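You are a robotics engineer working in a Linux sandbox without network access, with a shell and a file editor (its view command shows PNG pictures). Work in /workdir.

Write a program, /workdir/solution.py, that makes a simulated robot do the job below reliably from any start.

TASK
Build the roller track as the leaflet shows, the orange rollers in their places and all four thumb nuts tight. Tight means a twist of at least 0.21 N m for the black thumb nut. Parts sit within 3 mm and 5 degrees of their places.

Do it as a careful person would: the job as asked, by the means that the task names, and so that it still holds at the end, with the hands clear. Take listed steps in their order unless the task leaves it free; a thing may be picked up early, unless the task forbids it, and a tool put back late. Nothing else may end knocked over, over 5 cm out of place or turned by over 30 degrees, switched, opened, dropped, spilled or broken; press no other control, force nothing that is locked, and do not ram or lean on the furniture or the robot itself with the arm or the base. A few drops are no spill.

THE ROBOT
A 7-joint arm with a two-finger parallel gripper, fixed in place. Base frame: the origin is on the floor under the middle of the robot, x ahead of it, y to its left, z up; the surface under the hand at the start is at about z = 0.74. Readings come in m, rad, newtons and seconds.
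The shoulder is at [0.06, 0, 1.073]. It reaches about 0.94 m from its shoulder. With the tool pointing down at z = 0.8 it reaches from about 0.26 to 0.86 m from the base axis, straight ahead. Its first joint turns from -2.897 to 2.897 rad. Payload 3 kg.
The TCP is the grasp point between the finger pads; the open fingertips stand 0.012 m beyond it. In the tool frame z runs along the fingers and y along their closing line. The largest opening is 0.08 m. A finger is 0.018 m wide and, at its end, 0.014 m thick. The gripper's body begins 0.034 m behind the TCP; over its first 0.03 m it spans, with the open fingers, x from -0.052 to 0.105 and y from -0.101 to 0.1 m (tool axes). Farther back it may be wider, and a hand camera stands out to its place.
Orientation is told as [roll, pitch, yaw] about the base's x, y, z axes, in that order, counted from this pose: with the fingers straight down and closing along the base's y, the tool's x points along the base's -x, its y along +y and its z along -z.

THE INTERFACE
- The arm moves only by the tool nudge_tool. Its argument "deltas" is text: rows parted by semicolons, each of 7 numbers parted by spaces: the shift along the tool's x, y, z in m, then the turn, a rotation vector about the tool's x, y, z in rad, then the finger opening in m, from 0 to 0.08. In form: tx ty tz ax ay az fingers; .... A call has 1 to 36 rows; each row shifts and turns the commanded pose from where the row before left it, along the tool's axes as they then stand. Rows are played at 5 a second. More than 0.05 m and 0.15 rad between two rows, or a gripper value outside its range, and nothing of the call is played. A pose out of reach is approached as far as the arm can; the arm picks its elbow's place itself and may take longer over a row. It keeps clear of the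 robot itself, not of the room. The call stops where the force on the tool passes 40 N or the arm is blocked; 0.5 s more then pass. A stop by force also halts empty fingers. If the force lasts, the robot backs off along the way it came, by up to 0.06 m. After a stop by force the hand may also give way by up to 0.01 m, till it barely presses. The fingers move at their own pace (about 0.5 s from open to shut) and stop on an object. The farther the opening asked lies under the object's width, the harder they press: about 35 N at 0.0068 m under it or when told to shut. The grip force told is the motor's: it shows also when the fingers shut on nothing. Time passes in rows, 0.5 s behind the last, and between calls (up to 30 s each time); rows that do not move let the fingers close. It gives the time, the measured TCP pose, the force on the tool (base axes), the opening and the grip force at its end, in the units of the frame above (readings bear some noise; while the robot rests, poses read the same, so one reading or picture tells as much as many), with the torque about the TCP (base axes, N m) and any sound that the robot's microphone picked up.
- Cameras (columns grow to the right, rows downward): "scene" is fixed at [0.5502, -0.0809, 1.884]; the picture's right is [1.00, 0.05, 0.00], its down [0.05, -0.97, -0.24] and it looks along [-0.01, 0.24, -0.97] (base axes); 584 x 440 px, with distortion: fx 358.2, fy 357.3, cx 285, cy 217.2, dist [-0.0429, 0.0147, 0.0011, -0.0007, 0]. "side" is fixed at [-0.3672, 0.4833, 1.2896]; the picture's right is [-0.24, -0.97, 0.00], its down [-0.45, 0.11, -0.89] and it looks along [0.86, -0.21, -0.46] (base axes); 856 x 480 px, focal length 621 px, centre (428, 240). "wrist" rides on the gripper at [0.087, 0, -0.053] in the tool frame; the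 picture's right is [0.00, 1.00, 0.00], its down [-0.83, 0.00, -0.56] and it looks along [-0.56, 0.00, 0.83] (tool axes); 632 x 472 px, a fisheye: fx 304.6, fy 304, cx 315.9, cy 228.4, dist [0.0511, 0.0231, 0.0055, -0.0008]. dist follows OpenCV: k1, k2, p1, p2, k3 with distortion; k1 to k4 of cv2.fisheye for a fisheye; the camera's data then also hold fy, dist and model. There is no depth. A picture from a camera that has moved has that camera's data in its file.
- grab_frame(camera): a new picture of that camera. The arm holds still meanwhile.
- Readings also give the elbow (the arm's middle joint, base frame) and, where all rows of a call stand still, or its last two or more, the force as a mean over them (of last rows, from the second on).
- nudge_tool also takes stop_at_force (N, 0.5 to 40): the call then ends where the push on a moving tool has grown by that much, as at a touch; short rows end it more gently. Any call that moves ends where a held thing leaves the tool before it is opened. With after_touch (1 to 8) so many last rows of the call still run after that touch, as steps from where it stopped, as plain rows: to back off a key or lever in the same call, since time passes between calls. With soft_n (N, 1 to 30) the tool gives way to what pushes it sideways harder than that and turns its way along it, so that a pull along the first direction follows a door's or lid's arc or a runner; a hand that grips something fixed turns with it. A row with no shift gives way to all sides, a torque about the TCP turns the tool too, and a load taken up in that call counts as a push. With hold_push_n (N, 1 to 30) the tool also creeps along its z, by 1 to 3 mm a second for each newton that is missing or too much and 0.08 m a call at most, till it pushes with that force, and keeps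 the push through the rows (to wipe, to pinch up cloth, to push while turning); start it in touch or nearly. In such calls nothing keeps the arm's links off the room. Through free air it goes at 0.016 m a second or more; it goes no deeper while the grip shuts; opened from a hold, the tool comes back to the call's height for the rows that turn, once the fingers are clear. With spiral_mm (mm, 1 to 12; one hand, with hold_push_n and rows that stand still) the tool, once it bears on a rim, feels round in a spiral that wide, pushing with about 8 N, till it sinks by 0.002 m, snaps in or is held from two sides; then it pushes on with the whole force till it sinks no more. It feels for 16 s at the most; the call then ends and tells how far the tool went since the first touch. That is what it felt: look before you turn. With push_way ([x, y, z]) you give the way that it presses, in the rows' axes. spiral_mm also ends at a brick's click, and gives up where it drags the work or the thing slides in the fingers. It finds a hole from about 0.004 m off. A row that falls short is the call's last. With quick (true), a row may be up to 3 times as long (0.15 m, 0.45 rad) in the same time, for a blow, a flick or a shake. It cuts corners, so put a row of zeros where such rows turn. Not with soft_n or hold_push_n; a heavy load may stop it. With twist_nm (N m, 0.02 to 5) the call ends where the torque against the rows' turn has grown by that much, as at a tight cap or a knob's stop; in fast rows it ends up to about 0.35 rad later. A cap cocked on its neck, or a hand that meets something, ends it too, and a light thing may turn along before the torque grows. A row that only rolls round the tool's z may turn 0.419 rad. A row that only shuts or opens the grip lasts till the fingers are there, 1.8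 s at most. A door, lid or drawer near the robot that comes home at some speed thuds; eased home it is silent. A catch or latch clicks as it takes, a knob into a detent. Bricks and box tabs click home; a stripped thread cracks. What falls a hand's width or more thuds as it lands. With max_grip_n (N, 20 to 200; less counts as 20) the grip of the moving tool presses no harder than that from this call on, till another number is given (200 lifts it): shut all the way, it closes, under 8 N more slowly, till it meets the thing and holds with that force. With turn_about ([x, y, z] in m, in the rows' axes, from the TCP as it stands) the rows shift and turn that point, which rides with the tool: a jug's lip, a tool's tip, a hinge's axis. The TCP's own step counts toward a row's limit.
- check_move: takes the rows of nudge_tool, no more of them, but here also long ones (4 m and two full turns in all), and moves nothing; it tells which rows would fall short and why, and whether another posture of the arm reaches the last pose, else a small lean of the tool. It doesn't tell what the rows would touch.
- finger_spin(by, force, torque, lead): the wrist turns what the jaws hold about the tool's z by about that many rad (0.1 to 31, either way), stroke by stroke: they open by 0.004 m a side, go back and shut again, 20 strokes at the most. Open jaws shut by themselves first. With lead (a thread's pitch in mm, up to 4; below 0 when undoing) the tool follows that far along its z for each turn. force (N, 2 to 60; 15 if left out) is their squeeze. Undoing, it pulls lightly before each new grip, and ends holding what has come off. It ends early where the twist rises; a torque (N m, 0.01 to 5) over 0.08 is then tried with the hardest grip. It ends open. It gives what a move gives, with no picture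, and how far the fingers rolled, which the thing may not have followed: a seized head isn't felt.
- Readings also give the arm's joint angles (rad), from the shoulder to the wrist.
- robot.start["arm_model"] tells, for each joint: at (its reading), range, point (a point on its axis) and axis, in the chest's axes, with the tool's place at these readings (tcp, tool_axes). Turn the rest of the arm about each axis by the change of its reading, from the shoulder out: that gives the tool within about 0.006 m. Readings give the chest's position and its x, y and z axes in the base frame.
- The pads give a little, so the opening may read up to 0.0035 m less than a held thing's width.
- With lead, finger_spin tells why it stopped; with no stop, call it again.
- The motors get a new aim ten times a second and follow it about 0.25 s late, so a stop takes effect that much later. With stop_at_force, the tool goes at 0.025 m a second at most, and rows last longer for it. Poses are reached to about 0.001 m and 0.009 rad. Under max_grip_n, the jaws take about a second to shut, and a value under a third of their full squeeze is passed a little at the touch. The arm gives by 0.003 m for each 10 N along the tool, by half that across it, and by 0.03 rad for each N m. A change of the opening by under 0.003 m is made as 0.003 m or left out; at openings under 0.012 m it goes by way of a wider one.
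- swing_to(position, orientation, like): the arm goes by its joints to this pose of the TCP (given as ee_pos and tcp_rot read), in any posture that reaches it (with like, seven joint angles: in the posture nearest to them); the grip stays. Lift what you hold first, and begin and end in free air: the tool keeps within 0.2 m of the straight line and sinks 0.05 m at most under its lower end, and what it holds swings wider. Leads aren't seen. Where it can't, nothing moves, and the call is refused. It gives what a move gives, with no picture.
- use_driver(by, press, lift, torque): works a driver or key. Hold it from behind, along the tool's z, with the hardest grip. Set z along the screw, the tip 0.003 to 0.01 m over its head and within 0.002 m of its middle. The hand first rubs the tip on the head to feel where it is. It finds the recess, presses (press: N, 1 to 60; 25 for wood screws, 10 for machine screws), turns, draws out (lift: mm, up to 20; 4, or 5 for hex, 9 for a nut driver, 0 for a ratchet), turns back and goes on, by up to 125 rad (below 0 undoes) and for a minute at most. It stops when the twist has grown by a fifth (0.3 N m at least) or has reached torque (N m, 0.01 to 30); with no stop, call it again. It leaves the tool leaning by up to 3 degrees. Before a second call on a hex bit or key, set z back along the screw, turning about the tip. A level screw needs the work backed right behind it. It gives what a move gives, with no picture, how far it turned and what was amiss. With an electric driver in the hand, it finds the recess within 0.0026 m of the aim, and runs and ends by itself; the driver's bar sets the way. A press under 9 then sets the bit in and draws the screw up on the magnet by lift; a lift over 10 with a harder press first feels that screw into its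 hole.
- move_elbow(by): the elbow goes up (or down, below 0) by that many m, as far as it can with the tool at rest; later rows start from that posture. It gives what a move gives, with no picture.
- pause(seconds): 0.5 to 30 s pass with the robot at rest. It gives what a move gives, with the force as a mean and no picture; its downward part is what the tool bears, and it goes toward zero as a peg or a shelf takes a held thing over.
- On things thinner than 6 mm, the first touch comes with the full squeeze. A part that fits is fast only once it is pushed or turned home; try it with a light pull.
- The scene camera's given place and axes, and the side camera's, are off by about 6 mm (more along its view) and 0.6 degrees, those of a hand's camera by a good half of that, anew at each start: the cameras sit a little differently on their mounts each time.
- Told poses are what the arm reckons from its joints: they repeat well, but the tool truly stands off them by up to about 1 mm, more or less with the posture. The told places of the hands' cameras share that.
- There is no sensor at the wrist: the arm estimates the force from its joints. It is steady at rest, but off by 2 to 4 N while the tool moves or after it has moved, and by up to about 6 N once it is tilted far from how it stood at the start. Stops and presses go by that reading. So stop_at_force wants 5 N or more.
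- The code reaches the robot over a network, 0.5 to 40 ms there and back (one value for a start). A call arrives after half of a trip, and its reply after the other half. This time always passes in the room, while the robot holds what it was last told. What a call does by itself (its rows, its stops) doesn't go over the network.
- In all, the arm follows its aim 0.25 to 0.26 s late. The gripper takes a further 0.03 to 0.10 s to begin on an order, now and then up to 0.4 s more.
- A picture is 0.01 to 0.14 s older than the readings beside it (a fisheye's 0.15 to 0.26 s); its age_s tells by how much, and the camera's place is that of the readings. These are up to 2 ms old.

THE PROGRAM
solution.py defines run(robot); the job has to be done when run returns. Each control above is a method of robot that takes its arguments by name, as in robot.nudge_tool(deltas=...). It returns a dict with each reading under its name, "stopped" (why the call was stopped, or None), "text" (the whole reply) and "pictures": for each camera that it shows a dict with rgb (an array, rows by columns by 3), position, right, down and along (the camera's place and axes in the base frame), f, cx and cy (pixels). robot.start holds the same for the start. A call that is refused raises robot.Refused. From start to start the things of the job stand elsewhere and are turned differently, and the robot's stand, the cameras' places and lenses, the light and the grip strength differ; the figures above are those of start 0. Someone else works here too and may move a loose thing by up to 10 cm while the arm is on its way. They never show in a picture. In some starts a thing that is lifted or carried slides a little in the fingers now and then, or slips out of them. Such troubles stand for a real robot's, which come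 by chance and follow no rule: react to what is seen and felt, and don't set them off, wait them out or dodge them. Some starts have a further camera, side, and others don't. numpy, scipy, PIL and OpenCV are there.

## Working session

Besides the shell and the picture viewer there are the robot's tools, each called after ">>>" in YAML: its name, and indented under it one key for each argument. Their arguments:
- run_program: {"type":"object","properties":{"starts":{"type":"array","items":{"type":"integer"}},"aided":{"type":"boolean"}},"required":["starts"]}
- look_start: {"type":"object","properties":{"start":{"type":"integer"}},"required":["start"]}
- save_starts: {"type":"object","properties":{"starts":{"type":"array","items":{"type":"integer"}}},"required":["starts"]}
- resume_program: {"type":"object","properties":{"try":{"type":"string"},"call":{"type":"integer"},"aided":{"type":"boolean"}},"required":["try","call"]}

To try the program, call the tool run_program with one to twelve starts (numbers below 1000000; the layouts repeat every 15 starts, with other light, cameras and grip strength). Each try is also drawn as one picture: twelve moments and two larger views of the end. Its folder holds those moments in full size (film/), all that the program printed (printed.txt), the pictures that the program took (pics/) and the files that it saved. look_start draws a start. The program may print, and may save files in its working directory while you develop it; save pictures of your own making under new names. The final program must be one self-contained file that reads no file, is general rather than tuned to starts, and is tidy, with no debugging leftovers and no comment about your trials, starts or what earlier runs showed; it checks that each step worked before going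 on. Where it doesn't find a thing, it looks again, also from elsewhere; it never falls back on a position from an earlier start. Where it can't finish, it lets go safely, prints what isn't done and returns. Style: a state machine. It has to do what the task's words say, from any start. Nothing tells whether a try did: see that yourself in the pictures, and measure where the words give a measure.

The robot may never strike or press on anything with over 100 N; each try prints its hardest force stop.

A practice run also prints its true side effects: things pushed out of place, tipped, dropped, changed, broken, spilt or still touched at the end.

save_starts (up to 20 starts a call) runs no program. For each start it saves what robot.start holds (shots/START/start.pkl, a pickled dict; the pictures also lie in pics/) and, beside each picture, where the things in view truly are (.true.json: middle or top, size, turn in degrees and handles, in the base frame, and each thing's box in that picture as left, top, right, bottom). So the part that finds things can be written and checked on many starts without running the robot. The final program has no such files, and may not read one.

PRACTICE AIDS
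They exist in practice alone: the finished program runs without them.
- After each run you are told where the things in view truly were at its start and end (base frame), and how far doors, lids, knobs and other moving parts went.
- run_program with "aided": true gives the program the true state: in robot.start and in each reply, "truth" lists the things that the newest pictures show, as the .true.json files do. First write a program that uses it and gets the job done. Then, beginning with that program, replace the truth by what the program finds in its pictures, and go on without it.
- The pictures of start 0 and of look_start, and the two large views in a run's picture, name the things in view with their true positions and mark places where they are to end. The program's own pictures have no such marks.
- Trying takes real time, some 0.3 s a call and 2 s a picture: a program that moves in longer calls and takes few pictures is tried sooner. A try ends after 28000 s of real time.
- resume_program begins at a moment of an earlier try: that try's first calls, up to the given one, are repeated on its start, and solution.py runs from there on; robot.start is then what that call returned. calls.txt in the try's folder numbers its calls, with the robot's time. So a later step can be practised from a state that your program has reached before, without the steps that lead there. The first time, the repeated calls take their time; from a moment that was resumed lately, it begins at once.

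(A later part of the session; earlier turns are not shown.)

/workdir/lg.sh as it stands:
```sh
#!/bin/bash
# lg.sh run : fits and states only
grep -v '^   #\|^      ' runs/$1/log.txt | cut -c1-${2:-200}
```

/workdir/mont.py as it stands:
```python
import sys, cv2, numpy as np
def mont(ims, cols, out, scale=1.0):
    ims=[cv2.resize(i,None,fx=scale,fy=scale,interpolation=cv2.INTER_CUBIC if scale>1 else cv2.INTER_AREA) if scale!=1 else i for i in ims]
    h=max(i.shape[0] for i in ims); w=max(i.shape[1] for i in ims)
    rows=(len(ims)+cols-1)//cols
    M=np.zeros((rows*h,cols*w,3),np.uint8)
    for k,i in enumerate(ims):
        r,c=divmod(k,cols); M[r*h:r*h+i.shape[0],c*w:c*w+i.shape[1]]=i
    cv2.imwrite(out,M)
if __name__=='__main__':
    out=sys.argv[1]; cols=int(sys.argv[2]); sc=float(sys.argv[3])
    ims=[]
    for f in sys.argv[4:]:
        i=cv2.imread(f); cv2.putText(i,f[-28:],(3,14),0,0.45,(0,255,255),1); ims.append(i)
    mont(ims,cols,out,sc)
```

```bash
cd /workdir && cat dev.py ed.py t24.py; ./lg.sh 016_start8 170 | head -120
```

```text
import sys,glob,json,pickle,os,time
sys.path.insert(0,'/workdir')
exec(''.join(open(f).read() for f in sorted(glob.glob('/workdir/src/[a-y]_*.py'))))
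from mont import mont
np.set_printoptions(suppress=True,linewidth=160)
def pic(path):
    d=json.load(open(path.replace('.png','.json'))); d['rgb']=cv2.imread(path)[...,::-1]; return d
def show(view,items,scale=2,gain=1.5,crop=None):
    im=cv2.resize(cv2.convertScaleAbs(view.image[...,::-1],alpha=gain),None,fx=scale,fy=scale,interpolation=cv2.INTER_CUBIC)
    for outline,place in items:
        m=match_edges(view,outline,place,1.5); px=view.project(apply(place,m.edges.points)); ok=(m.weights>0.2)&(abs(m.misses(view,place))<1.2)
        for p,o in zip(px,ok): cv2.circle(im,tuple(np.round(((p+.5)*scale-.5)*8).astype(int).tolist()),9,(0,255,0) if o else (0,0,255),-1,cv2.LINE_AA,3)
    if crop: im=im[int(crop[1]*scale):int(crop[3]*scale),int(crop[0]*scale):int(crop[2]*scale)]
    return im
def sub(f,a,b,n=1):
    s=open(f).read(); assert s.count(a)>=1,(f,a); open(f,'w').write(s.replace(a,b) if n==0 else s.replace(a,b,n))
def cut(f,a,b,new):
    s=open(f).read(); i=s.index(a); j=s.index(b,i+1) if b else len(s); open(f,'w').write(s[:i]+new+s[j:])
from rv import *
import collections
res=collections.defaultdict(list)
for d in sorted(glob.glob('runs/'+sys.argv[1]+'_*')):
    R=Run(d[5:])
    for x in R.snaps:
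        if 'fit' not in x or x['kind']=='frame' or x['pic']>125: continue
        first=any(y['fn']=='fit_lying' and y['pic']==x['pic']-1 for y in R.snaps)
        if x['fn']=='fit_held' and not first: continue
        k=KN[x['kind']]; v=R.view(x['pic'],snap=x); P=x['guess']
        if x['fn']=='fit_lying': P=x['fit']
        lv=abs(P[2,:3]); f=refit([v],Part(k,P),np.r_[.002*(lv<.7),.02*(lv>.7)])
        m=match_edges(v,k.shape.outline,f.pose,3); ms=-m.misses(v,f.pose); sc=304/np.linalg.norm(apply(f.pose,m.edges.points)-v.eye,axis=1)/1e3
        for g in np.unique(m.edges.group):
            s=(m.edges.group==g)&(m.weights>.3)
            if s.sum()>4: res[x['kind'],int(g),x['fn']].append((np.mean(np.clip(ms[s],-2,2)),sc[s].mean(),d[-2:]))
for k in sorted(res):
    a=np.array([r[:2] for r in res[k]]); print(k,'n',len(a),'px %.2f +- %.2f  scale %.1f'%(a[:,0].mean(),a[:,0].std(),a[:,1].mean()), np.round(a[:8,0],1) if k[0]=='rail' else '')
== FIND_FRAME 
== SURVEY 
   mount [-6.1 1.5 6.6 mm; 0.3 0.2 0.5 deg] frame [0.4712 0.3953 0.785 ] -45.92595541551651 cpu 46
== CHOOSE 
   plan grey roller from [0.2662 0.6794 0.766 ] to [-0.009  0.    -0.006] offset -0 tilt -0 short 0
== INSPECT grey roller
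   fit_lying @11 OK q 0.99 0.98 n 80:1.0 24:1.0 [0.6 0.2 -0.0 mm; 0.0 0.0 -0.2 deg]
== GRASP grey roller
   fit_held @12 OK q 0.81 0.98 n 67:1.0 11:1.0 [0.2 0.1 1.0 mm; -0.0 0.0 -0.2 deg] [0.2 0.1 1.0 mm; -0.0 0.0 -0.2 deg]
== CARRY grey roller
== ALIGN grey roller
   fit_held @13 OK q 0.94 0.93 n 67:0.9 11:1.0 [0.0 -0.0 -0.0 mm; 0.0 0.0 -0.0 deg] [-0.0 -0.0 -0.2 mm; 0.0 0.3 0.0 deg]
   fit_frame @13 OK q 0.86 n 55:1.0 62:0.8 27:0.5 10:0.9 115:1.0 [-0.3 0.1 0.0 mm; 0.0 0.0 0.0 deg]
   fit_held @14 OK q 0.97 0.97 n 67:1.0 11:1.0 [-0.0 0.0 0.0 mm; -0.0 -0.0 0.0 deg] [0.0 -0.0 0.1 mm; 0.0 -0.1 -0.0 deg]
   fit_frame @14 OK q 0.77 n 46:1.0 34:1.0 11:0.5 6:0.0 12:0.9 [0.1 0.0 0.0 mm; 0.0 0.0 0.0 deg]
== INSERT grey roller
   fit_held @15 OK q 1.00 1.00 n 67:1.0 11:1.0 [-0.0 -0.0 0.0 mm; 0.0 -0.0 0.0 deg] [0.0 -0.0 0.1 mm; 0.0 -0.1 -0.0 deg]
   fit_frame @15 OK q 0.71 n 43:1.0 34:1.0 9:0.3 6:0.0 2:0.5 [-0.2 -0.3 0.0 mm; 0.0 0.0 -0.0 deg]
== RELEASE grey roller
== CHECK grey roller
   fit_seated @16 OK q 0.99 n 80:1.0 24:1.0 [0.4 0.2 0.8 mm; -0.0 0.4 -0.1 deg]
== CHOOSE 
   plan grey roller from [0.1684 0.5904 0.766 ] to [ 0.079  0.    -0.006] offset -1 tilt 15 short 0
== INSPECT grey roller
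   fit_lying @17 OK q 0.99 0.99 n 80:1.0 25:1.0 [0.7 -0.3 0.0 mm; -0.0 -0.0 -0.1 deg]
== GRASP grey roller
   fit_held @18 OK q 0.98 0.98 n 58:1.0 11:1.0 [0.1 0.1 0.1 mm; 0.0 0.0 -0.1 deg] [0.3 0.0 0.4 mm; -0.0 0.3 -0.1 deg]
== CARRY grey roller
== ALIGN grey roller
   fit_held @19 OK q 0.93 0.96 n 60:0.9 11:1.0 [0.0 0.0 0.0 mm; 0.0 0.0 -0.0 deg] [0.1 0.1 -0.2 mm; 0.0 0.5 0.0 deg]
   fit_frame @19 OK q 0.87 n 74:1.0 48:0.8 21:0.4 6:1.0 50:0.9 87:1.0 [-0.2 0.2 0.0 mm; 0.0 0.0 0.1 deg]
   fit_held @20 OK q 0.98 0.98 n 58:1.0 11:1.0 [0.0 0.0 0.1 mm; -0.0 0.0 0.0 deg] [0.1 -0.0 0.3 mm; -0.0 -0.1 0.0 deg]
   fit_frame @20 OK q 0.79 n 18:0.7 17:0.6 9:0.3 5:1.0 74:1.0 [-0.3 0.6 0.0 mm; 0.0 0.0 -0.2 deg]
== INSERT grey roller
   fit_held @21 OK q 0.98 0.98 n 59:1.0 11:1.0 [0.0 -0.0 0.0 mm; -0.0 0.0 0.0 deg] [0.1 -0.0 0.2 mm; -0.0 -0.0 0.0 deg]
   fit_frame @21 OK q 0.83 n 16:1.0 11:0.9 3:0.3 3:0.8 53:0.9 [-0.3 -0.7 0.0 mm; 0.0 0.0 0.2 deg]
== RELEASE grey roller
== CHECK grey roller
   fit_seated @22 OK q 0.96 n 80:0.9 25:1.0 [0.5 -0.5 0.2 mm; 0.0 -0.2 -0.1 deg]
== CHOOSE 
   plan grey roller from [0.1352 0.5611 0.766 ] to [-0.097  0.    -0.006] offset -1 tilt 15 short 0
== INSPECT grey roller
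   fit_lying @23 OK q 0.95 0.96 n 80:0.9 25:1.0 [-0.4 0.2 0.0 mm; -0.0 0.0 0.0 deg]
== GRASP grey roller
   fit_held @24 OK q 1.00 1.00 n 58:1.0 11:1.0 [0.1 0.1 0.0 mm; 0.0 0.0 -0.2 deg] [0.2 0.1 0.2 mm; -0.0 0.1 -0.2 deg]
== CARRY grey roller
== ALIGN grey roller
   fit_held @25 OK q 0.97 0.97 n 58:1.0 11:1.0 [0.0 0.0 0.0 mm; 0.0 0.0 -0.0 deg] [0.1 0.0 -0.2 mm; 0.0 0.4 0.0 deg]
   fit_frame @25 OK q 0.94 n 77:1.0 35:0.9 22:0.9 6:1.0 44:0.8 208:1.0 [0.8 -0.5 0.0 mm; 0.0 0.0 -0.4 deg]
   fit_held @26 OK q 0.99 0.99 n 59:1.0 11:1.0 [0.0 -0.0 0.0 mm; 0.0 -0.0 0.0 deg] [0.0 -0.1 0.4 mm; 0.0 -0.4 -0.0 deg]
   fit_frame @26 OK q 0.75 n 19:0.7 15:0.7 9:0.3 111:0.9 [0.5 1.1 0.0 mm; 0.0 0.0 0.5 deg]
== INSERT grey roller
   fit_held @27 OK q 0.93 0.94 n 59:0.9 11:1.0 [-0.0 -0.0 0.0 mm; 0.0 -0.0 0.0 deg] [0.0 -0.0 0.4 mm; 0.0 -0.4 -0.0 deg]
   fit_frame @27 OK q 0.78 n 17:0.9 12:1.0 3:0.0 80:0.9 [-0.6 -0.6 0.0 mm; 0.0 0.0 -0.1 deg]
== RELEASE grey roller
== CHECK grey roller
   fit_seated @28 OK q 0.97 n 80:1.0 25:1.0 [0.7 -0.3 0.1 mm; -0.0 -0.2 0.2 deg]
== CHOOSE 
   plan orange roller from [0.1029 0.5312 0.766 ] to [ 0.035  0.    -0.006] offset -0 tilt -0 short 0
== INSPECT orange roller
   fit_lying @29 OK q 1.00 1.00 n 80:1.0 24:1.0 [0.1 -0.4 -0.0 mm; 0.0 0.0 -0.0 deg]
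== GRASP orange roller
   fit_held @30 OK q 0.84 0.99 n 67:1.0 11:1.0 [0.1 0.0 0.7 mm; 0.0 0.1 0.0 deg] [0.1 0.0 0.7 mm; 0.0 0.1 0.0 deg]
== CARRY orange roller
== ALIGN orange roller
   fit_held @31 OK q 0.54 0.66 n 65:0.9 11:0.1 [0.9 0.1 -0.3 mm; -0.0 1.2 -0.0 deg] [0.9 0.1 -0.3 mm; -0.0 1.2 -0.0 deg]
   fit_frame @31 OK q 0.89 n 50:0.8 56:0.9 21:0.7 12:1.0 58:0.9 154:1.0 [-0.1 -0.1 0.0 mm; 0.0 0.0 -0.1 deg]
   fit_held @32 OK q 0.81 1.00 n 65:1.0 11:1.0 [0.5 -0.0 -0.4 mm; 0.0 -1.1 -0.0 deg] [0.5 -0.0 -0.4 mm; 0.0 -1.1 -0.0 deg]
   fit_frame @32 OK q 0.78 n 22:0.8 26:1.0 5:0.4 6:0.0 12:0.7 163:1.0 [-0.4 0.5 0.0 mm; 0.0 0.0 -0.0 deg]
== INSERT orange roller
   fit_held @33 OK q 1.00 1.00 n 65:1.0 11:1.0 [0.0 -0.0 0.0 mm; 0.0 -0.0 -0.0 deg] [0.0 -0.0 0.1 mm; 0.0 -0.1 -0.0 deg]
   fit_frame @33 OK q 0.75 n 15:0.7 25:1.0 4:0.2 6:0.0 164:1.0 [0.2 0.0 0.0 mm; 0.0 0.0 -0.0 deg]
== RELEASE orange roller
== CHECK orange roller
   fit_seated @34 OK q 0.99 n 80:1.0 24:1.0 [0.2 -0.1 0.9 mm; 0.0 0.4 0.0 deg]
== CHOOSE 
   plan grey roller from [0.0706 0.5014 0.766 ] to [-0.141  0.    -0.006] offset -0 tilt -0 short 0
== INSPECT grey roller
   fit_lying @35 OK q 0.99 0.99 n 80:1.0 24:1.0 [0.2 0.2 0.0 mm; 0.0 0.0 -0.0 deg]
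== GRASP grey roller
   fit_held @36 OK q 0.99 1.00 n 67:1.0 11:1.0 [0.2 0.1 0.1 mm; 0.0 0.0 -0.0 deg] [0.2 0.0 0.5 mm; -0.0 0.1 -0.0 deg]
== CARRY grey roller
== ALIGN grey roller
   fit_held @37 OK q 0.92 0.97 n 67:1.0 12:1.0 [-0.0 0.0 -0.0 mm; -0.0 0.0 -0.0 deg] [-0.0 -0.1 0.1 mm; 0.0 0.5 0.1 deg]
   fit_frame @37 OK q 0.83 n 76:0.7 15:1.0 18:0.4 6:0.8 32:0.7 242:1.0 [0.9 -0.0 0.0 mm; 0.0 0.0 0.0 deg]
   fit_held @38 OK q 0.94 0.95 n 66:0.9 11:1.0 [0.0 -0.0 0.0 mm; 0.0 -0.0 0.0 deg] [0.0 -0.0 0.1 mm; 0.0 -0.1 -0.0 deg]
   fit_frame @38 OK q 0.83 n 21:0.8 1:0.0 11:0.9 144:1.0 [-0.5 0.5 0.0 mm; 0.0 0.0 0.1 deg]
== INSERT grey roller
   fit_held @39 OK q 0.65 0.97 n 66:1.0 11:1.0 [-0.0 -0.0 0.1 mm; 0.0 -2.1 -0.0 deg] [-0.0 -0.0 0.1 mm; 0.0 -2.1 -0.0 deg]
   fit_frame @39 OK q 0.93 n 15:0.9 6:1.0 127:0.9 [0.2 -0.0 0.0 mm; 0.0 0.0 0.0 deg]
!! insert>ALIGN grey roller @39
== ALIGN grey roller
   fit_held @40 OK q 0.95 0.96 n 66:0.9 11:1.0 [-0.0 -0.0 -0.0 mm; 0.0 0.0 -0.0 deg] [-0.0 0.0 -0.3 mm; 0.0 0.3 0.0 deg]
   fit_frame @40 OK q 0.82 n 38:0.8 1:0.0 17:0.9 155:1.0 [-0.0 -0.1 0.0 mm; 0.0 0.0 -0.0 deg]
   fit_held @41 OK q 0.93 0.93 n 66:0.9 11:1.0 [0.0 0.0 0.0 mm; -0.0 -0.0 0.0 deg] [0.0 0.0 0.1 mm; -0.0 -0.0 0.0 deg]
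   fit_frame @41 OK q 0.83 n 38:0.8 1:0.0 9:1.0 143:1.0 [-0.0 -0.0 0.0 mm; 0.0 0.0 -0.0 deg]
== INSERT grey roller
   fit_held @42 OK q 0.64 0.95 n 66:0.9 11:1.0 [-0.0 0.0 0.1 mm; 0.0 -2.1 -0.0 deg] [-0.0 0.0 0.1 mm; 0.0 -2.1 -0.0 deg]
   fit_frame @42 OK q 0.92 n 14:1.0 3:0.8 126:1.0 [0.0 0.1 0.0 mm; 0.0 0.0 0.0 deg]
!! insert>ALIGN grey roller @42
== ALIGN grey roller
   fit_held @43 OK q 0.87 0.94 n 66:0.9 11:1.0 [-0.0 0.1 0.0 mm; 0.0 0.0 -0.1 deg] [-0.0 -0.0 -0.1 mm; -0.0 0.8 -0.0 deg]
   fit_frame @43 OK q 0.81 n 41:0.8 1:0.0 12:0.9 152:1.0 [-0.1 0.2 0.0 mm; 0.0 0.0 -0.0 deg]
   fit_held @44 OK q 0.85 0.94 n 66:0.9 11:1.0 [0.0 -0.0 0.0 mm; -0.0 0.0 0.0 deg] [0.0 -0.1 0.0 mm; 0.0 0.5 0.1 deg]
   fit_frame @44 OK q 0.94 n 38:0.8 7:1.0 146:1.0 [-0.2 -0.2 0.0 mm; 0.0 0.0 -0.0 deg]
== INSERT grey roller
   fit_held @45 OK q 0.61 0.96 n 67:0.9 11:1.0 [-0.0 -0.1 0.1 mm; 0.0 -2.3 -0.1 deg] [-0.0 -0.1 0.1 mm; 0.0 -2.3 -0.1 deg]
   fit_frame @45 OK q 0.84 n 8:0.7 2:0.5 124:1.0 [0.1 0.2 0.0 mm; 0.0 0.0 0.0 deg]
!! insert>ALIGN grey roller @45
== ALIGN grey roller
   fit_held @46 OK q 0.94 0.95 n 67:0.9 11:1.0 [-0.0 -0.0 -0.0 mm; 0.0 0.0 -0.0 deg] [-0.0 0.0 -0.2 mm; -0.0 0.2 -0.0 deg]
   fit_frame @46 OK q 0.79 n 40:0.8 1:0.0 9:0.8 154:1.0 [0.1 -0.0 0.0 mm; 0.0 0.0 -0.0 deg]
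   fit_held @47 OK q 0.93 0.93 n 67:0.9 11:1.0 [-0.0 0.0 -0.0 mm; 0.0 0.0 -0.0 deg] [-0.0 0.0 -0.1 mm; 0.0 0.1 0.0 deg]
   fit_frame @47 OK q 0.83 n 36:0.8 1:0.0 6:1.0 142:1.0 [0.1 -0.0 0.0 mm; 0.0 0.0 -0.0 deg]
== INSERT grey roller
   fit_held @48 OK q 0.61 0.95 n 65:0.9 11:1.0 [-0.0 0.0 0.2 mm; 0.0 -2.4 -0.1 deg] [-0.0 0.0 0.2 mm; 0.0 -2.4 -0.1 deg]
   fit_frame @48 OK q 0.86 n 9:0.5 113:1.0 [-0.0 0.1 0.0 mm; 0.0 0.0 0.0 deg]
!! insert>ALIGN grey roller @48
== ALIGN grey roller
   fit_held @49 OK q 0.93 0.95 n 66:0.9 11:1.0 [-0.0 0.0 -0.0 mm; 0.0 0.0 -0.0 deg] [-0.1 0.0 -0.4 mm; -0.0 0.3 -0.0 deg]
```

```bash
cd /workdir && ls runs | head -60; ls ex; cat pr.sh; for r in runs/012*; do tail -60 $r/printed.txt | cut -c1-220; done
```

```text
002_start1
003_start0
005_start0
006_start0
007_start0
008_start0
009_start0
010_start0
011_start0
012_start0
013_start0
013_start1
013_start2
013_start3
013_start4
013_start5
013_start6
013_start7
014_start10
014_start11
014_start12
014_start13
014_start14
014_start8
014_start9
015_start0
015_start3
015_start6
016_start0
016_start13
016_start3
016_start4
016_start6
016_start8
common.py
e2.py
e3.py
e4.py
e5.py
e6.py
e7.py
s1.py
u1.py
#!/bin/bash
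grep -v 'grab\|| mean force: [^|]*$' $1/log.txt | sed 's/nudge_tool//; s/stop_at_force/saf/; s/stopped in row \([0-9]*\): the force on the tool changed.*/touch row \1/' | cut -c1-${2:-260}
   #83 nudge_tool 4 {} t 300.3 [0.434, 0.3031, 0.8517] [0.012, -0.269, 1.377] F [0.3, -0.8, -0.6] T [0.12, 0.05, 0.11] w 0.038 0.0 
      | mean force: [0.09, -0.77, -0.53]
   #84 nudge_tool 6 {} t 302.0 [0.4339, 0.3041, 0.8451] [-0.002, -0.267, 1.199] F [-0.4, -1.6, 0.0] T [0.13, -0.11, 0.0] w 0.038 0.1 
      | mean force: [-0.28, -1.61, 0.04]
   #85 nudge_tool 4 {} t 303.5 [0.434, 0.3041, 0.8451] [-0.002, -0.267, 1.199] F [0.3, -1.8, 0.0] T [0.12, -0.07, 0.02] w 0.0284 35.4 
      | mean force: [0.09, -1.63, 0.09]
   #86 nudge_tool 5 {} t 305.0 [0.434, 0.3041, 0.8451] [0.0, -0.267, 1.192] F [0.3, -2.5, 0.2] T [0.16, 0.01, 0.47] w 0.0287 34.8 
      | mean force: [0.31, -3.04, 0.46]
   #87 nudge_tool 5 {} t 306.5 [0.4342, 0.3044, 0.8451] [0.002, -0.268, 1.168] F [1.2, -1.9, 0.3] T [0.41, -0.02, 0.47] w 0.0287 35.7 
      | mean force: [0.54, -1.84, 0.19]
   #88 nudge_tool 5 {} t 308.0 [0.4342, 0.3044, 0.8451] [0.002, -0.264, 1.145] F [-0.2, -3.0, 0.8] T [0.26, 0.0, 0.42] w 0.0287 35.0 
      | mean force: [0.28, -1.96, 0.59]
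   #89 nudge_tool 5 {} t 309.6 [0.4341, 0.3042, 0.8451] [0.003, -0.265, 1.129] F [-0.5, 1.0, 0.7] T [0.26, 0.09, 0.33] w 0.029 34.7 
      | mean force: [-0.6, 0.81, 0.55]
   #90 nudge_tool 5 {} t 311.1 [0.4341, 0.3043, 0.845] [-0.004, -0.264, 1.105] F [0.2, -1.6, 0.1] T [0.18, -0.17, 0.36] w 0.029 35.4 
      | mean force: [-0.06, -1.35, 0.26]
   #91 nudge_tool 5 {} t 312.6 [0.4342, 0.3044, 0.845] [-0.004, -0.262, 1.089] F [1.1, -1.5, -0.1] T [0.15, 0.0, 0.32] w 0.029 35.1 
      | mean force: [0.84, -1.44, 0.2]
   #92 nudge_tool 5 {} t 314.1 [0.4341, 0.3042, 0.845] [-0.003, -0.261, 1.07] F [0.8, -3.0, -0.2] T [0.18, 0.05, 0.36] w 0.029 34.5 
      | mean force: [0.59, -2.51, 0.27]
   #93 nudge_tool 5 {} t 315.6 [0.4343, 0.3045, 0.845] [-0.004, -0.262, 1.049] F [1.7, -1.5, -0.3] T [0.13, -0.03, 0.34] w 0.029 34.5 
      | mean force: [1.33, -1.59, -0.3]
   #94 nudge_tool 5 {} t 317.1 [0.4342, 0.3042, 0.8449] [-0.002, -0.262, 1.028] F [0.2, 1.6, 0.2] T [0.17, -0.12, 0.28] w 0.029 34.9 
      | mean force: [0.13, 1.22, 0.08]
   #95 nudge_tool 5 {} t 318.7 [0.4341, 0.3042, 0.8449] [0.002, -0.26, 1.002] F [0.2, -2.4, 0.1] T [0.37, -0.08, 0.28] w 0.029 34.8 
      | mean force: [0.04, -1.71, -0.09]
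   #96 nudge_tool 5 {} t 320.2 [0.4343, 0.3043, 0.8449] [-0.002, -0.265, 0.984] F [1.2, -1.9, -0.7] T [0.23, -0.08, 0.23] w 0.029 35.2 
      | mean force: [0.79, -1.8, -0.77]
   #97 nudge_tool 5 {} t 321.7 [0.4343, 0.3043, 0.8449] [0.0, -0.265, 0.965] F [0.2, 1.9, -0.2] T [0.12, -0.14, 0.15] w 0.029 34.8 
      | mean force: [0.47, 1.24, -0.17]
   #98 nudge_tool 5 {} t 323.2 [0.4341, 0.3041, 0.8448] [0.0, -0.267, 0.942] F [-1.0, 2.1, 0.2] T [0.2, -0.16, 0.19] w 0.029 35.3 
      | mean force: [-0.94, 2.06, 0.13]
   #99 nudge_tool 5 {} t 324.8 [0.4341, 0.3041, 0.8448] [0.0, -0.267, 0.922] F [-0.6, -0.9, 0.0] T [0.06, -0.13, 0.2] w 0.029 35.6 
      | mean force: [-0.71, -0.53, 0.03]
   #100 nudge_tool 5 {} t 326.3 [0.4342, 0.3042, 0.8448] [0.0, -0.267, 0.902] F [0.1, -0.3, -0.2] T [0.12, -0.21, 0.16] w 0.029 34.8 
      | mean force: [0.21, -0.41, -0.18]
   #101 nudge_tool 5 {} t 327.8 [0.4342, 0.3041, 0.8448] [0.0, -0.265, 0.818] F [-0.7, -1.5, 0.0] T [0.23, -0.07, 0.23] w 0.0284 34.9 
      | mean force: [-0.17, -1.24, 0.17]
   #102 nudge_tool 5 {} t 329.3 [0.4343, 0.3041, 0.8447] [0.0, -0.265, 0.733] F [-0.2, -0.9, -1.1] T [0.27, -0.03, -0.11] w 0.0281 34.8 
      | mean force: [0.12, -1.04, -0.97]
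   #103 nudge_tool 5 {} t 330.8 [0.4344, 0.3041, 0.8447] [0.0, -0.265, 0.653] F [-0.9, -1.0, -0.9] T [0.2, -0.28, -0.14] w 0.0271 34.8 
      | mean force: [-0.34, -1.22, -0.8]
   #104 nudge_tool 5 {} t 332.4 [0.4348, 0.3044, 0.8446] [-0.001, -0.267, 0.595] F [2.3, -1.2, -0.4] T [0.24, -0.21, 0.65] w 0.0271 35.1 
      | mean force: [2.08, -1.26, -0.27]
   #105 nudge_tool 5 {} t 333.9 [0.4353, 0.3045, 0.8446] [0.003, -0.267, 0.506] F [2.6, -0.2, -0.3] T [0.28, -0.13, 0.43] w 0.0277 34.9 
      | mean force: [2.89, -0.47, 0.0]
   #106 nudge_tool 5 {} t 335.4 [0.4345, 0.3039, 0.8447] [0.002, -0.271, 0.433] F [0.4, -2.7, -0.7] T [0.24, -0.14, 0.57] w 0.0284 35.4 
      | mean force: [0.6, -2.12, -0.53]
   #107 nudge_tool 5 {} t 336.9 [0.4346, 0.3039, 0.8447] [0.004, -0.267, 0.344] F [0.8, -3.1, -0.5] T [0.31, 0.0, 0.43] w 0.029 35.2 
      | mean force: [0.53, -3.36, -0.39]
   #108 nudge_tool 5 {} t 338.4 [0.4345, 0.3038, 0.8451] [0.0, -0.267, 0.267] F [-1.0, -2.5, -1.2] T [0.15, -0.08, 0.32] w 0.029 35.1 
      | mean force: [-0.67, -2.67, -1.06]
   #109 nudge_tool 5 {} t 339.9 [0.4345, 0.3038, 0.8451] [-0.003, -0.267, 0.184] F [-0.6, -1.3, -0.6] T [0.11, -0.11, 0.14] w 0.029 35.7 
      | mean force: [-0.56, -1.24, -1.15]
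   #110 grab {'camera': 'wrist'}
   #111 nudge_tool 4 {} t 341.5 [0.4345, 0.3038, 0.8451] [-0.004, -0.267, 0.175] F [-1.1, -0.2, -1.4] T [0.1, -0.14, -0.04] w 0.0399 0.1 
      | mean force: [-1.03, -0.3, -1.38]
   #112 nudge_tool 2 {} t 342.4 [0.434, 0.3038, 0.8952] [-0.004, -0.269, 0.175] F [-1.6, -0.7, -1.4] T [0.14, -0.2, 0.03] w 0.0399 0.0 
   #113 grab {'camera': 'wrist'}
      TRUTH track frame [0.591 0.302 0.789] in frame [-0.0013 -0.0023  0.0038] -41.0 0 [0.74, 0.839]
```

```bash
cd /workdir && cat ex/e7.py; for r in runs/012*; do head -150 $r/printed.txt | grep -v 'mean force' | cut -c1-210 | sed -n 50,95p; done; ls runs/012_start0; cat runs/016_start0/calls.txt | head -5
```

```text
def run(robot):
    r = Logged(robot); a = Arm(r); tilt = -15 * DEG; a.opening = 0.038
    c = a.tool[:3, 3].copy(); y0 = 0.7
    z = 0.8515
    for k in range(34):
        start = T(np.r_[c[:2], z], y0 + 0.78, tilt); z -= 1.56 * 0.00125 / 2 / np.pi
        end = T(np.r_[c[:2], z], y0 - 0.78, tilt)
        a.move(opening=0.038, rest=1); a.move(start, quick=True, angle=0.4, rest=1)
        a.move(opening=0.025, rest=1)
        if not a.move(end, twist_nm=0.3, angle=0.145): break
    print('SEATED?', k); a.move(rest=4); a.look()
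    a.move(opening=0.038, rest=4); a.move(T(np.r_[c[:2], z], y0 + 0.5, tilt), rest=4); a.move(opening=0.0, rest=4)
    for k in range(24):
        a.move(T(np.r_[c[:2], z], y0 + 0.5 - 0.02 * (k + 1) - 0.06 * max(k - 14, 0), tilt), rest=4)
    a.look()
    a.move(opening=0.04, rest=4); a.move(up(a.aim, 0.05)); a.look(); truth(r, 'frame')
   #50 nudge_tool 5 {'quick': True} t 247.3 [0.4343, 0.3036, 0.8519] [0.007, -0.269, 1.471] F [-1.0, 0.3, -0.4] T [0.06, -0.24, -0.12] w 0.0383 0.0 
   #51 nudge_tool 1 {} t 248.4 [0.4343, 0.3037, 0.8519] [0.007, -0.269, 1.471] F [-1.1, 0.3, -0.6] T [0.06, -0.25, -0.11] w 0.0274 20.4 
   #52 nudge_tool 11 {'twist_nm': 0.3} t 252.4 [0.4344, 0.3034, 0.8516] [0.005, -0.258, -0.091] F [-0.8, -1.6, -0.7] T [0.31, -0.11, 0.15] w 0.0274 20.8 
   #53 nudge_tool 1 {} t 253.3 [0.4344, 0.3033, 0.8515] [0.007, -0.258, -0.09] F [-0.6, -1.2, -0.8] T [0.23, -0.12, 0.17] w 0.0383 0.0 
   #54 nudge_tool 5 {'quick': True} t 255.1 [0.434, 0.3035, 0.8523] [0.007, -0.271, 1.475] F [-0.4, -0.7, -0.3] T [0.14, 0.01, 0.0] w 0.0383 0.0 
   #55 nudge_tool 1 {} t 255.8 [0.4341, 0.3033, 0.8523] [0.009, -0.271, 1.468] F [-0.4, -1.0, -0.5] T [0.1, -0.03, -0.03] w 0.0271 17.2 
   #56 nudge_tool 11 {'twist_nm': 0.3} t 258.5 [0.4341, 0.3034, 0.8519] [0.011, -0.256, -0.091] F [-2.1, -0.1, 0.0] T [0.1, -0.2, -0.06] w 0.0271 20.7 
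   #57 nudge_tool 1 {} t 259.4 [0.4342, 0.3035, 0.852] [0.011, -0.256, -0.091] F [-1.2, 0.3, 0.0] T [0.07, -0.25, -0.05] w 0.038 0.1 
   #58 nudge_tool 5 {'quick': True} t 261.3 [0.4346, 0.3035, 0.852] [0.007, -0.269, 1.47] F [-0.7, -1.5, -0.5] T [0.2, -0.13, -0.09] w 0.038 0.0 
   #59 nudge_tool 1 {} t 262.4 [0.4342, 0.3036, 0.852] [0.009, -0.269, 1.471] F [-1.1, -1.1, -0.5] T [0.07, -0.19, -0.05] w 0.0271 20.8 
   #60 nudge_tool 11 {'twist_nm': 0.3} t 265.1 [0.4343, 0.3034, 0.8517] [0.007, -0.255, -0.091] F [-1.8, -2.1, 0.5] T [0.27, -0.09, 0.09] w 0.0271 20.5 
   #61 nudge_tool 1 {} t 265.8 [0.4344, 0.3035, 0.8517] [0.007, -0.255, -0.092] F [-1.5, -1.9, 0.6] T [0.26, -0.13, 0.09] w 0.038 0.2 
   #62 nudge_tool 5 {'quick': True} t 267.6 [0.4345, 0.3034, 0.8519] [0.005, -0.276, 1.47] F [-1.0, -0.8, -0.5] T [0.16, -0.1, 0.0] w 0.038 0.2 
   #63 nudge_tool 1 {} t 268.5 [0.4342, 0.3035, 0.8519] [0.005, -0.274, 1.469] F [-1.5, -1.0, -0.9] T [0.2, -0.1, 0.02] w 0.0271 20.6 
   #64 nudge_tool 11 {'twist_nm': 0.3} t 271.4 [0.4343, 0.3034, 0.8515] [0.007, -0.255, -0.089] F [-0.4, -1.0, 0.3] T [0.16, -0.16, -0.07] w 0.0271 20.5 
   #65 nudge_tool 1 {} t 272.3 [0.4343, 0.3035, 0.8516] [0.007, -0.255, -0.089] F [-0.7, -0.3, 0.2] T [0.17, -0.18, -0.08] w 0.038 0.1 
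   #66 nudge_tool 5 {'quick': True} t 274.1 [0.4342, 0.3037, 0.8517] [0.008, -0.271, 1.471] F [-1.0, -0.6, -0.2] T [0.12, -0.09, -0.01] w 0.038 0.0 
   #67 nudge_tool 1 {} t 275.2 [0.4342, 0.3037, 0.8517] [0.007, -0.271, 1.471] F [-0.8, -0.8, 0.0] T [0.13, -0.11, 0.0] w 0.0271 20.6 
   #68 nudge_tool 11 {'twist_nm': 0.3} t 278.7 [0.4345, 0.3034, 0.8513] [0.011, -0.257, -0.096] F [-2.2, -0.5, -0.3] T [0.1, -0.25, 0.06] w 0.0271 20.5 
   #69 nudge_tool 1 {} t 280.4 [0.4347, 0.3037, 0.8516] [0.009, -0.248, -0.094] F [-1.3, -0.1, -0.9] T [0.1, -0.25, -0.12] w 0.038 0.1 
   #70 nudge_tool 5 {'quick': True} t 282.2 [0.4345, 0.3032, 0.8519] [0.005, -0.268, 1.468] F [-0.7, -0.8, -0.3] T [0.11, 0.03, -0.03] w 0.038 0.0 
   #71 nudge_tool 1 {} t 283.3 [0.4342, 0.3035, 0.8522] [0.007, -0.267, 1.468] F [-0.9, -0.7, -0.3] T [0.09, 0.01, 0.04] w 0.0271 20.6 
   #72 nudge_tool 11 {'twist_nm': 0.3} t 286.0 [0.4343, 0.3034, 0.8518] [0.007, -0.255, -0.091] F [-2.0, -1.7, -0.1] T [0.17, -0.35, 0.06] w 0.0271 19.7 
   #73 nudge_tool 1 {} t 286.9 [0.4343, 0.3034, 0.8519] [0.007, -0.255, -0.091] F [-1.5, -0.6, -0.1] T [0.17, -0.29, 0.07] w 0.038 0.0 
   #74 nudge_tool 5 {'quick': True} t 288.8 [0.4339, 0.3037, 0.852] [0.009, -0.269, 1.468] F [-1.1, -0.5, -1.4] T [0.16, -0.14, -0.02] w 0.038 0.1 
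   #75 nudge_tool 1 {} t 289.9 [0.4341, 0.3037, 0.852] [0.007, -0.269, 1.468] F [-0.8, -0.7, -1.3] T [0.14, -0.13, 0.0] w 0.0271 20.4 
   #76 nudge_tool 11 {'twist_nm': 0.3} t 292.6 [0.4344, 0.3034, 0.8516] [0.009, -0.255, -0.085] F [-1.8, -2.4, 0.2] T [0.21, -0.18, 0.21] w 0.0271 20.7 
   #77 nudge_tool 1 {} t 293.5 [0.4344, 0.3035, 0.8516] [0.008, -0.255, -0.094] F [-1.8, -1.2, 0.3] T [0.13, -0.22, 0.02] w 0.038 0.0 
   #78 nudge_tool 5 {'quick': True} t 295.3 [0.4345, 0.3031, 0.8517] [0.007, -0.275, 1.468] F [0.7, 0.0, -0.8] T [0.11, -0.07, -0.03] w 0.038 0.0 
   #79 nudge_tool 1 {} t 296.4 [0.4341, 0.3032, 0.8517] [0.007, -0.276, 1.471] F [0.5, -0.1, -0.7] T [0.09, -0.01, 0.0] w 0.0271 21.0 
   #80 nudge_tool 11 {'twist_nm': 0.3} t 297.4 [0.4341, 0.3031, 0.8517] [0.012, -0.269, 1.377] F [-0.5, -2.0, -0.5] T [0.08, 0.0, 0.19] w 0.0271 20.6 STOP
      | stopped in row 2: the torque grew by the amount asked; the commanded pose is now the measured one
SEATED? 19
   #81 nudge_tool 4 {} t 298.7 [0.434, 0.3031, 0.8517] [0.012, -0.269, 1.377] F [-0.2, -1.9, -0.4] T [0.13, 0.08, 0.14] w 0.0271 21.1 
   #82 grab {'camera': 'wrist'}
   #83 nudge_tool 4 {} t 300.3 [0.434, 0.3031, 0.8517] [0.012, -0.269, 1.377] F [0.3, -0.8, -0.6] T [0.12, 0.05, 0.11] w 0.038 0.0 
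   #84 nudge_tool 6 {} t 302.0 [0.4339, 0.3041, 0.8451] [-0.002, -0.267, 1.199] F [-0.4, -1.6, 0.0] T [0.13, -0.11, 0.0] w 0.038 0.1 
   #85 nudge_tool 4 {} t 303.5 [0.434, 0.3041, 0.8451] [-0.002, -0.267, 1.199] F [0.3, -1.8, 0.0] T [0.12, -0.07, 0.02] w 0.0284 35.4 
   #86 nudge_tool 5 {} t 305.0 [0.434, 0.3041, 0.8451] [0.0, -0.267, 1.192] F [0.3, -2.5, 0.2] T [0.16, 0.01, 0.47] w 0.0287 34.8 
   #87 nudge_tool 5 {} t 306.5 [0.4342, 0.3044, 0.8451] [0.002, -0.268, 1.168] F [1.2, -1.9, 0.3] T [0.41, -0.02, 0.47] w 0.0287 35.7 
   #88 nudge_tool 5 {} t 308.0 [0.4342, 0.3044, 0.8451] [0.002, -0.264, 1.145] F [-0.2, -3.0, 0.8] T [0.26, 0.0, 0.42] w 0.0287 35.0 
   #89 nudge_tool 5 {} t 309.6 [0.4341, 0.3042, 0.8451] [0.003, -0.265, 1.129] F [-0.5, 1.0, 0.7] T [0.26, 0.09, 0.33] w 0.029 34.7 
   #90 nudge_tool 5 {} t 311.1 [0.4341, 0.3043, 0.845] [-0.004, -0.264, 1.105] F [0.2, -1.6, 0.1] T [0.18, -0.17, 0.36] w 0.029 35.4 
   #91 nudge_tool 5 {} t 312.6 [0.4342, 0.3044, 0.845] [-0.004, -0.262, 1.089] F [1.1, -1.5, -0.1] T [0.15, 0.0, 0.32] w 0.029 35.1 
   #92 nudge_tool 5 {} t 314.1 [0.4341, 0.3042, 0.845] [-0.003, -0.261, 1.07] F [0.8, -3.0, -0.2] T [0.18, 0.05, 0.36] w 0.029 34.5 
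   #93 nudge_tool 5 {} t 315.6 [0.4343, 0.3045, 0.845] [-0.004, -0.262, 1.049] F [1.7, -1.5, -0.3] T [0.13, -0.03, 0.34] w 0.029 34.5 
calls.txt
film
film.png
pics
printed.txt
solution.py
1 7.5 s nudge_tool
2 7.5 s grab_frame
3 10.4 s nudge_tool
4 10.4 s grab_frame
5 13.4 s nudge_tool
```

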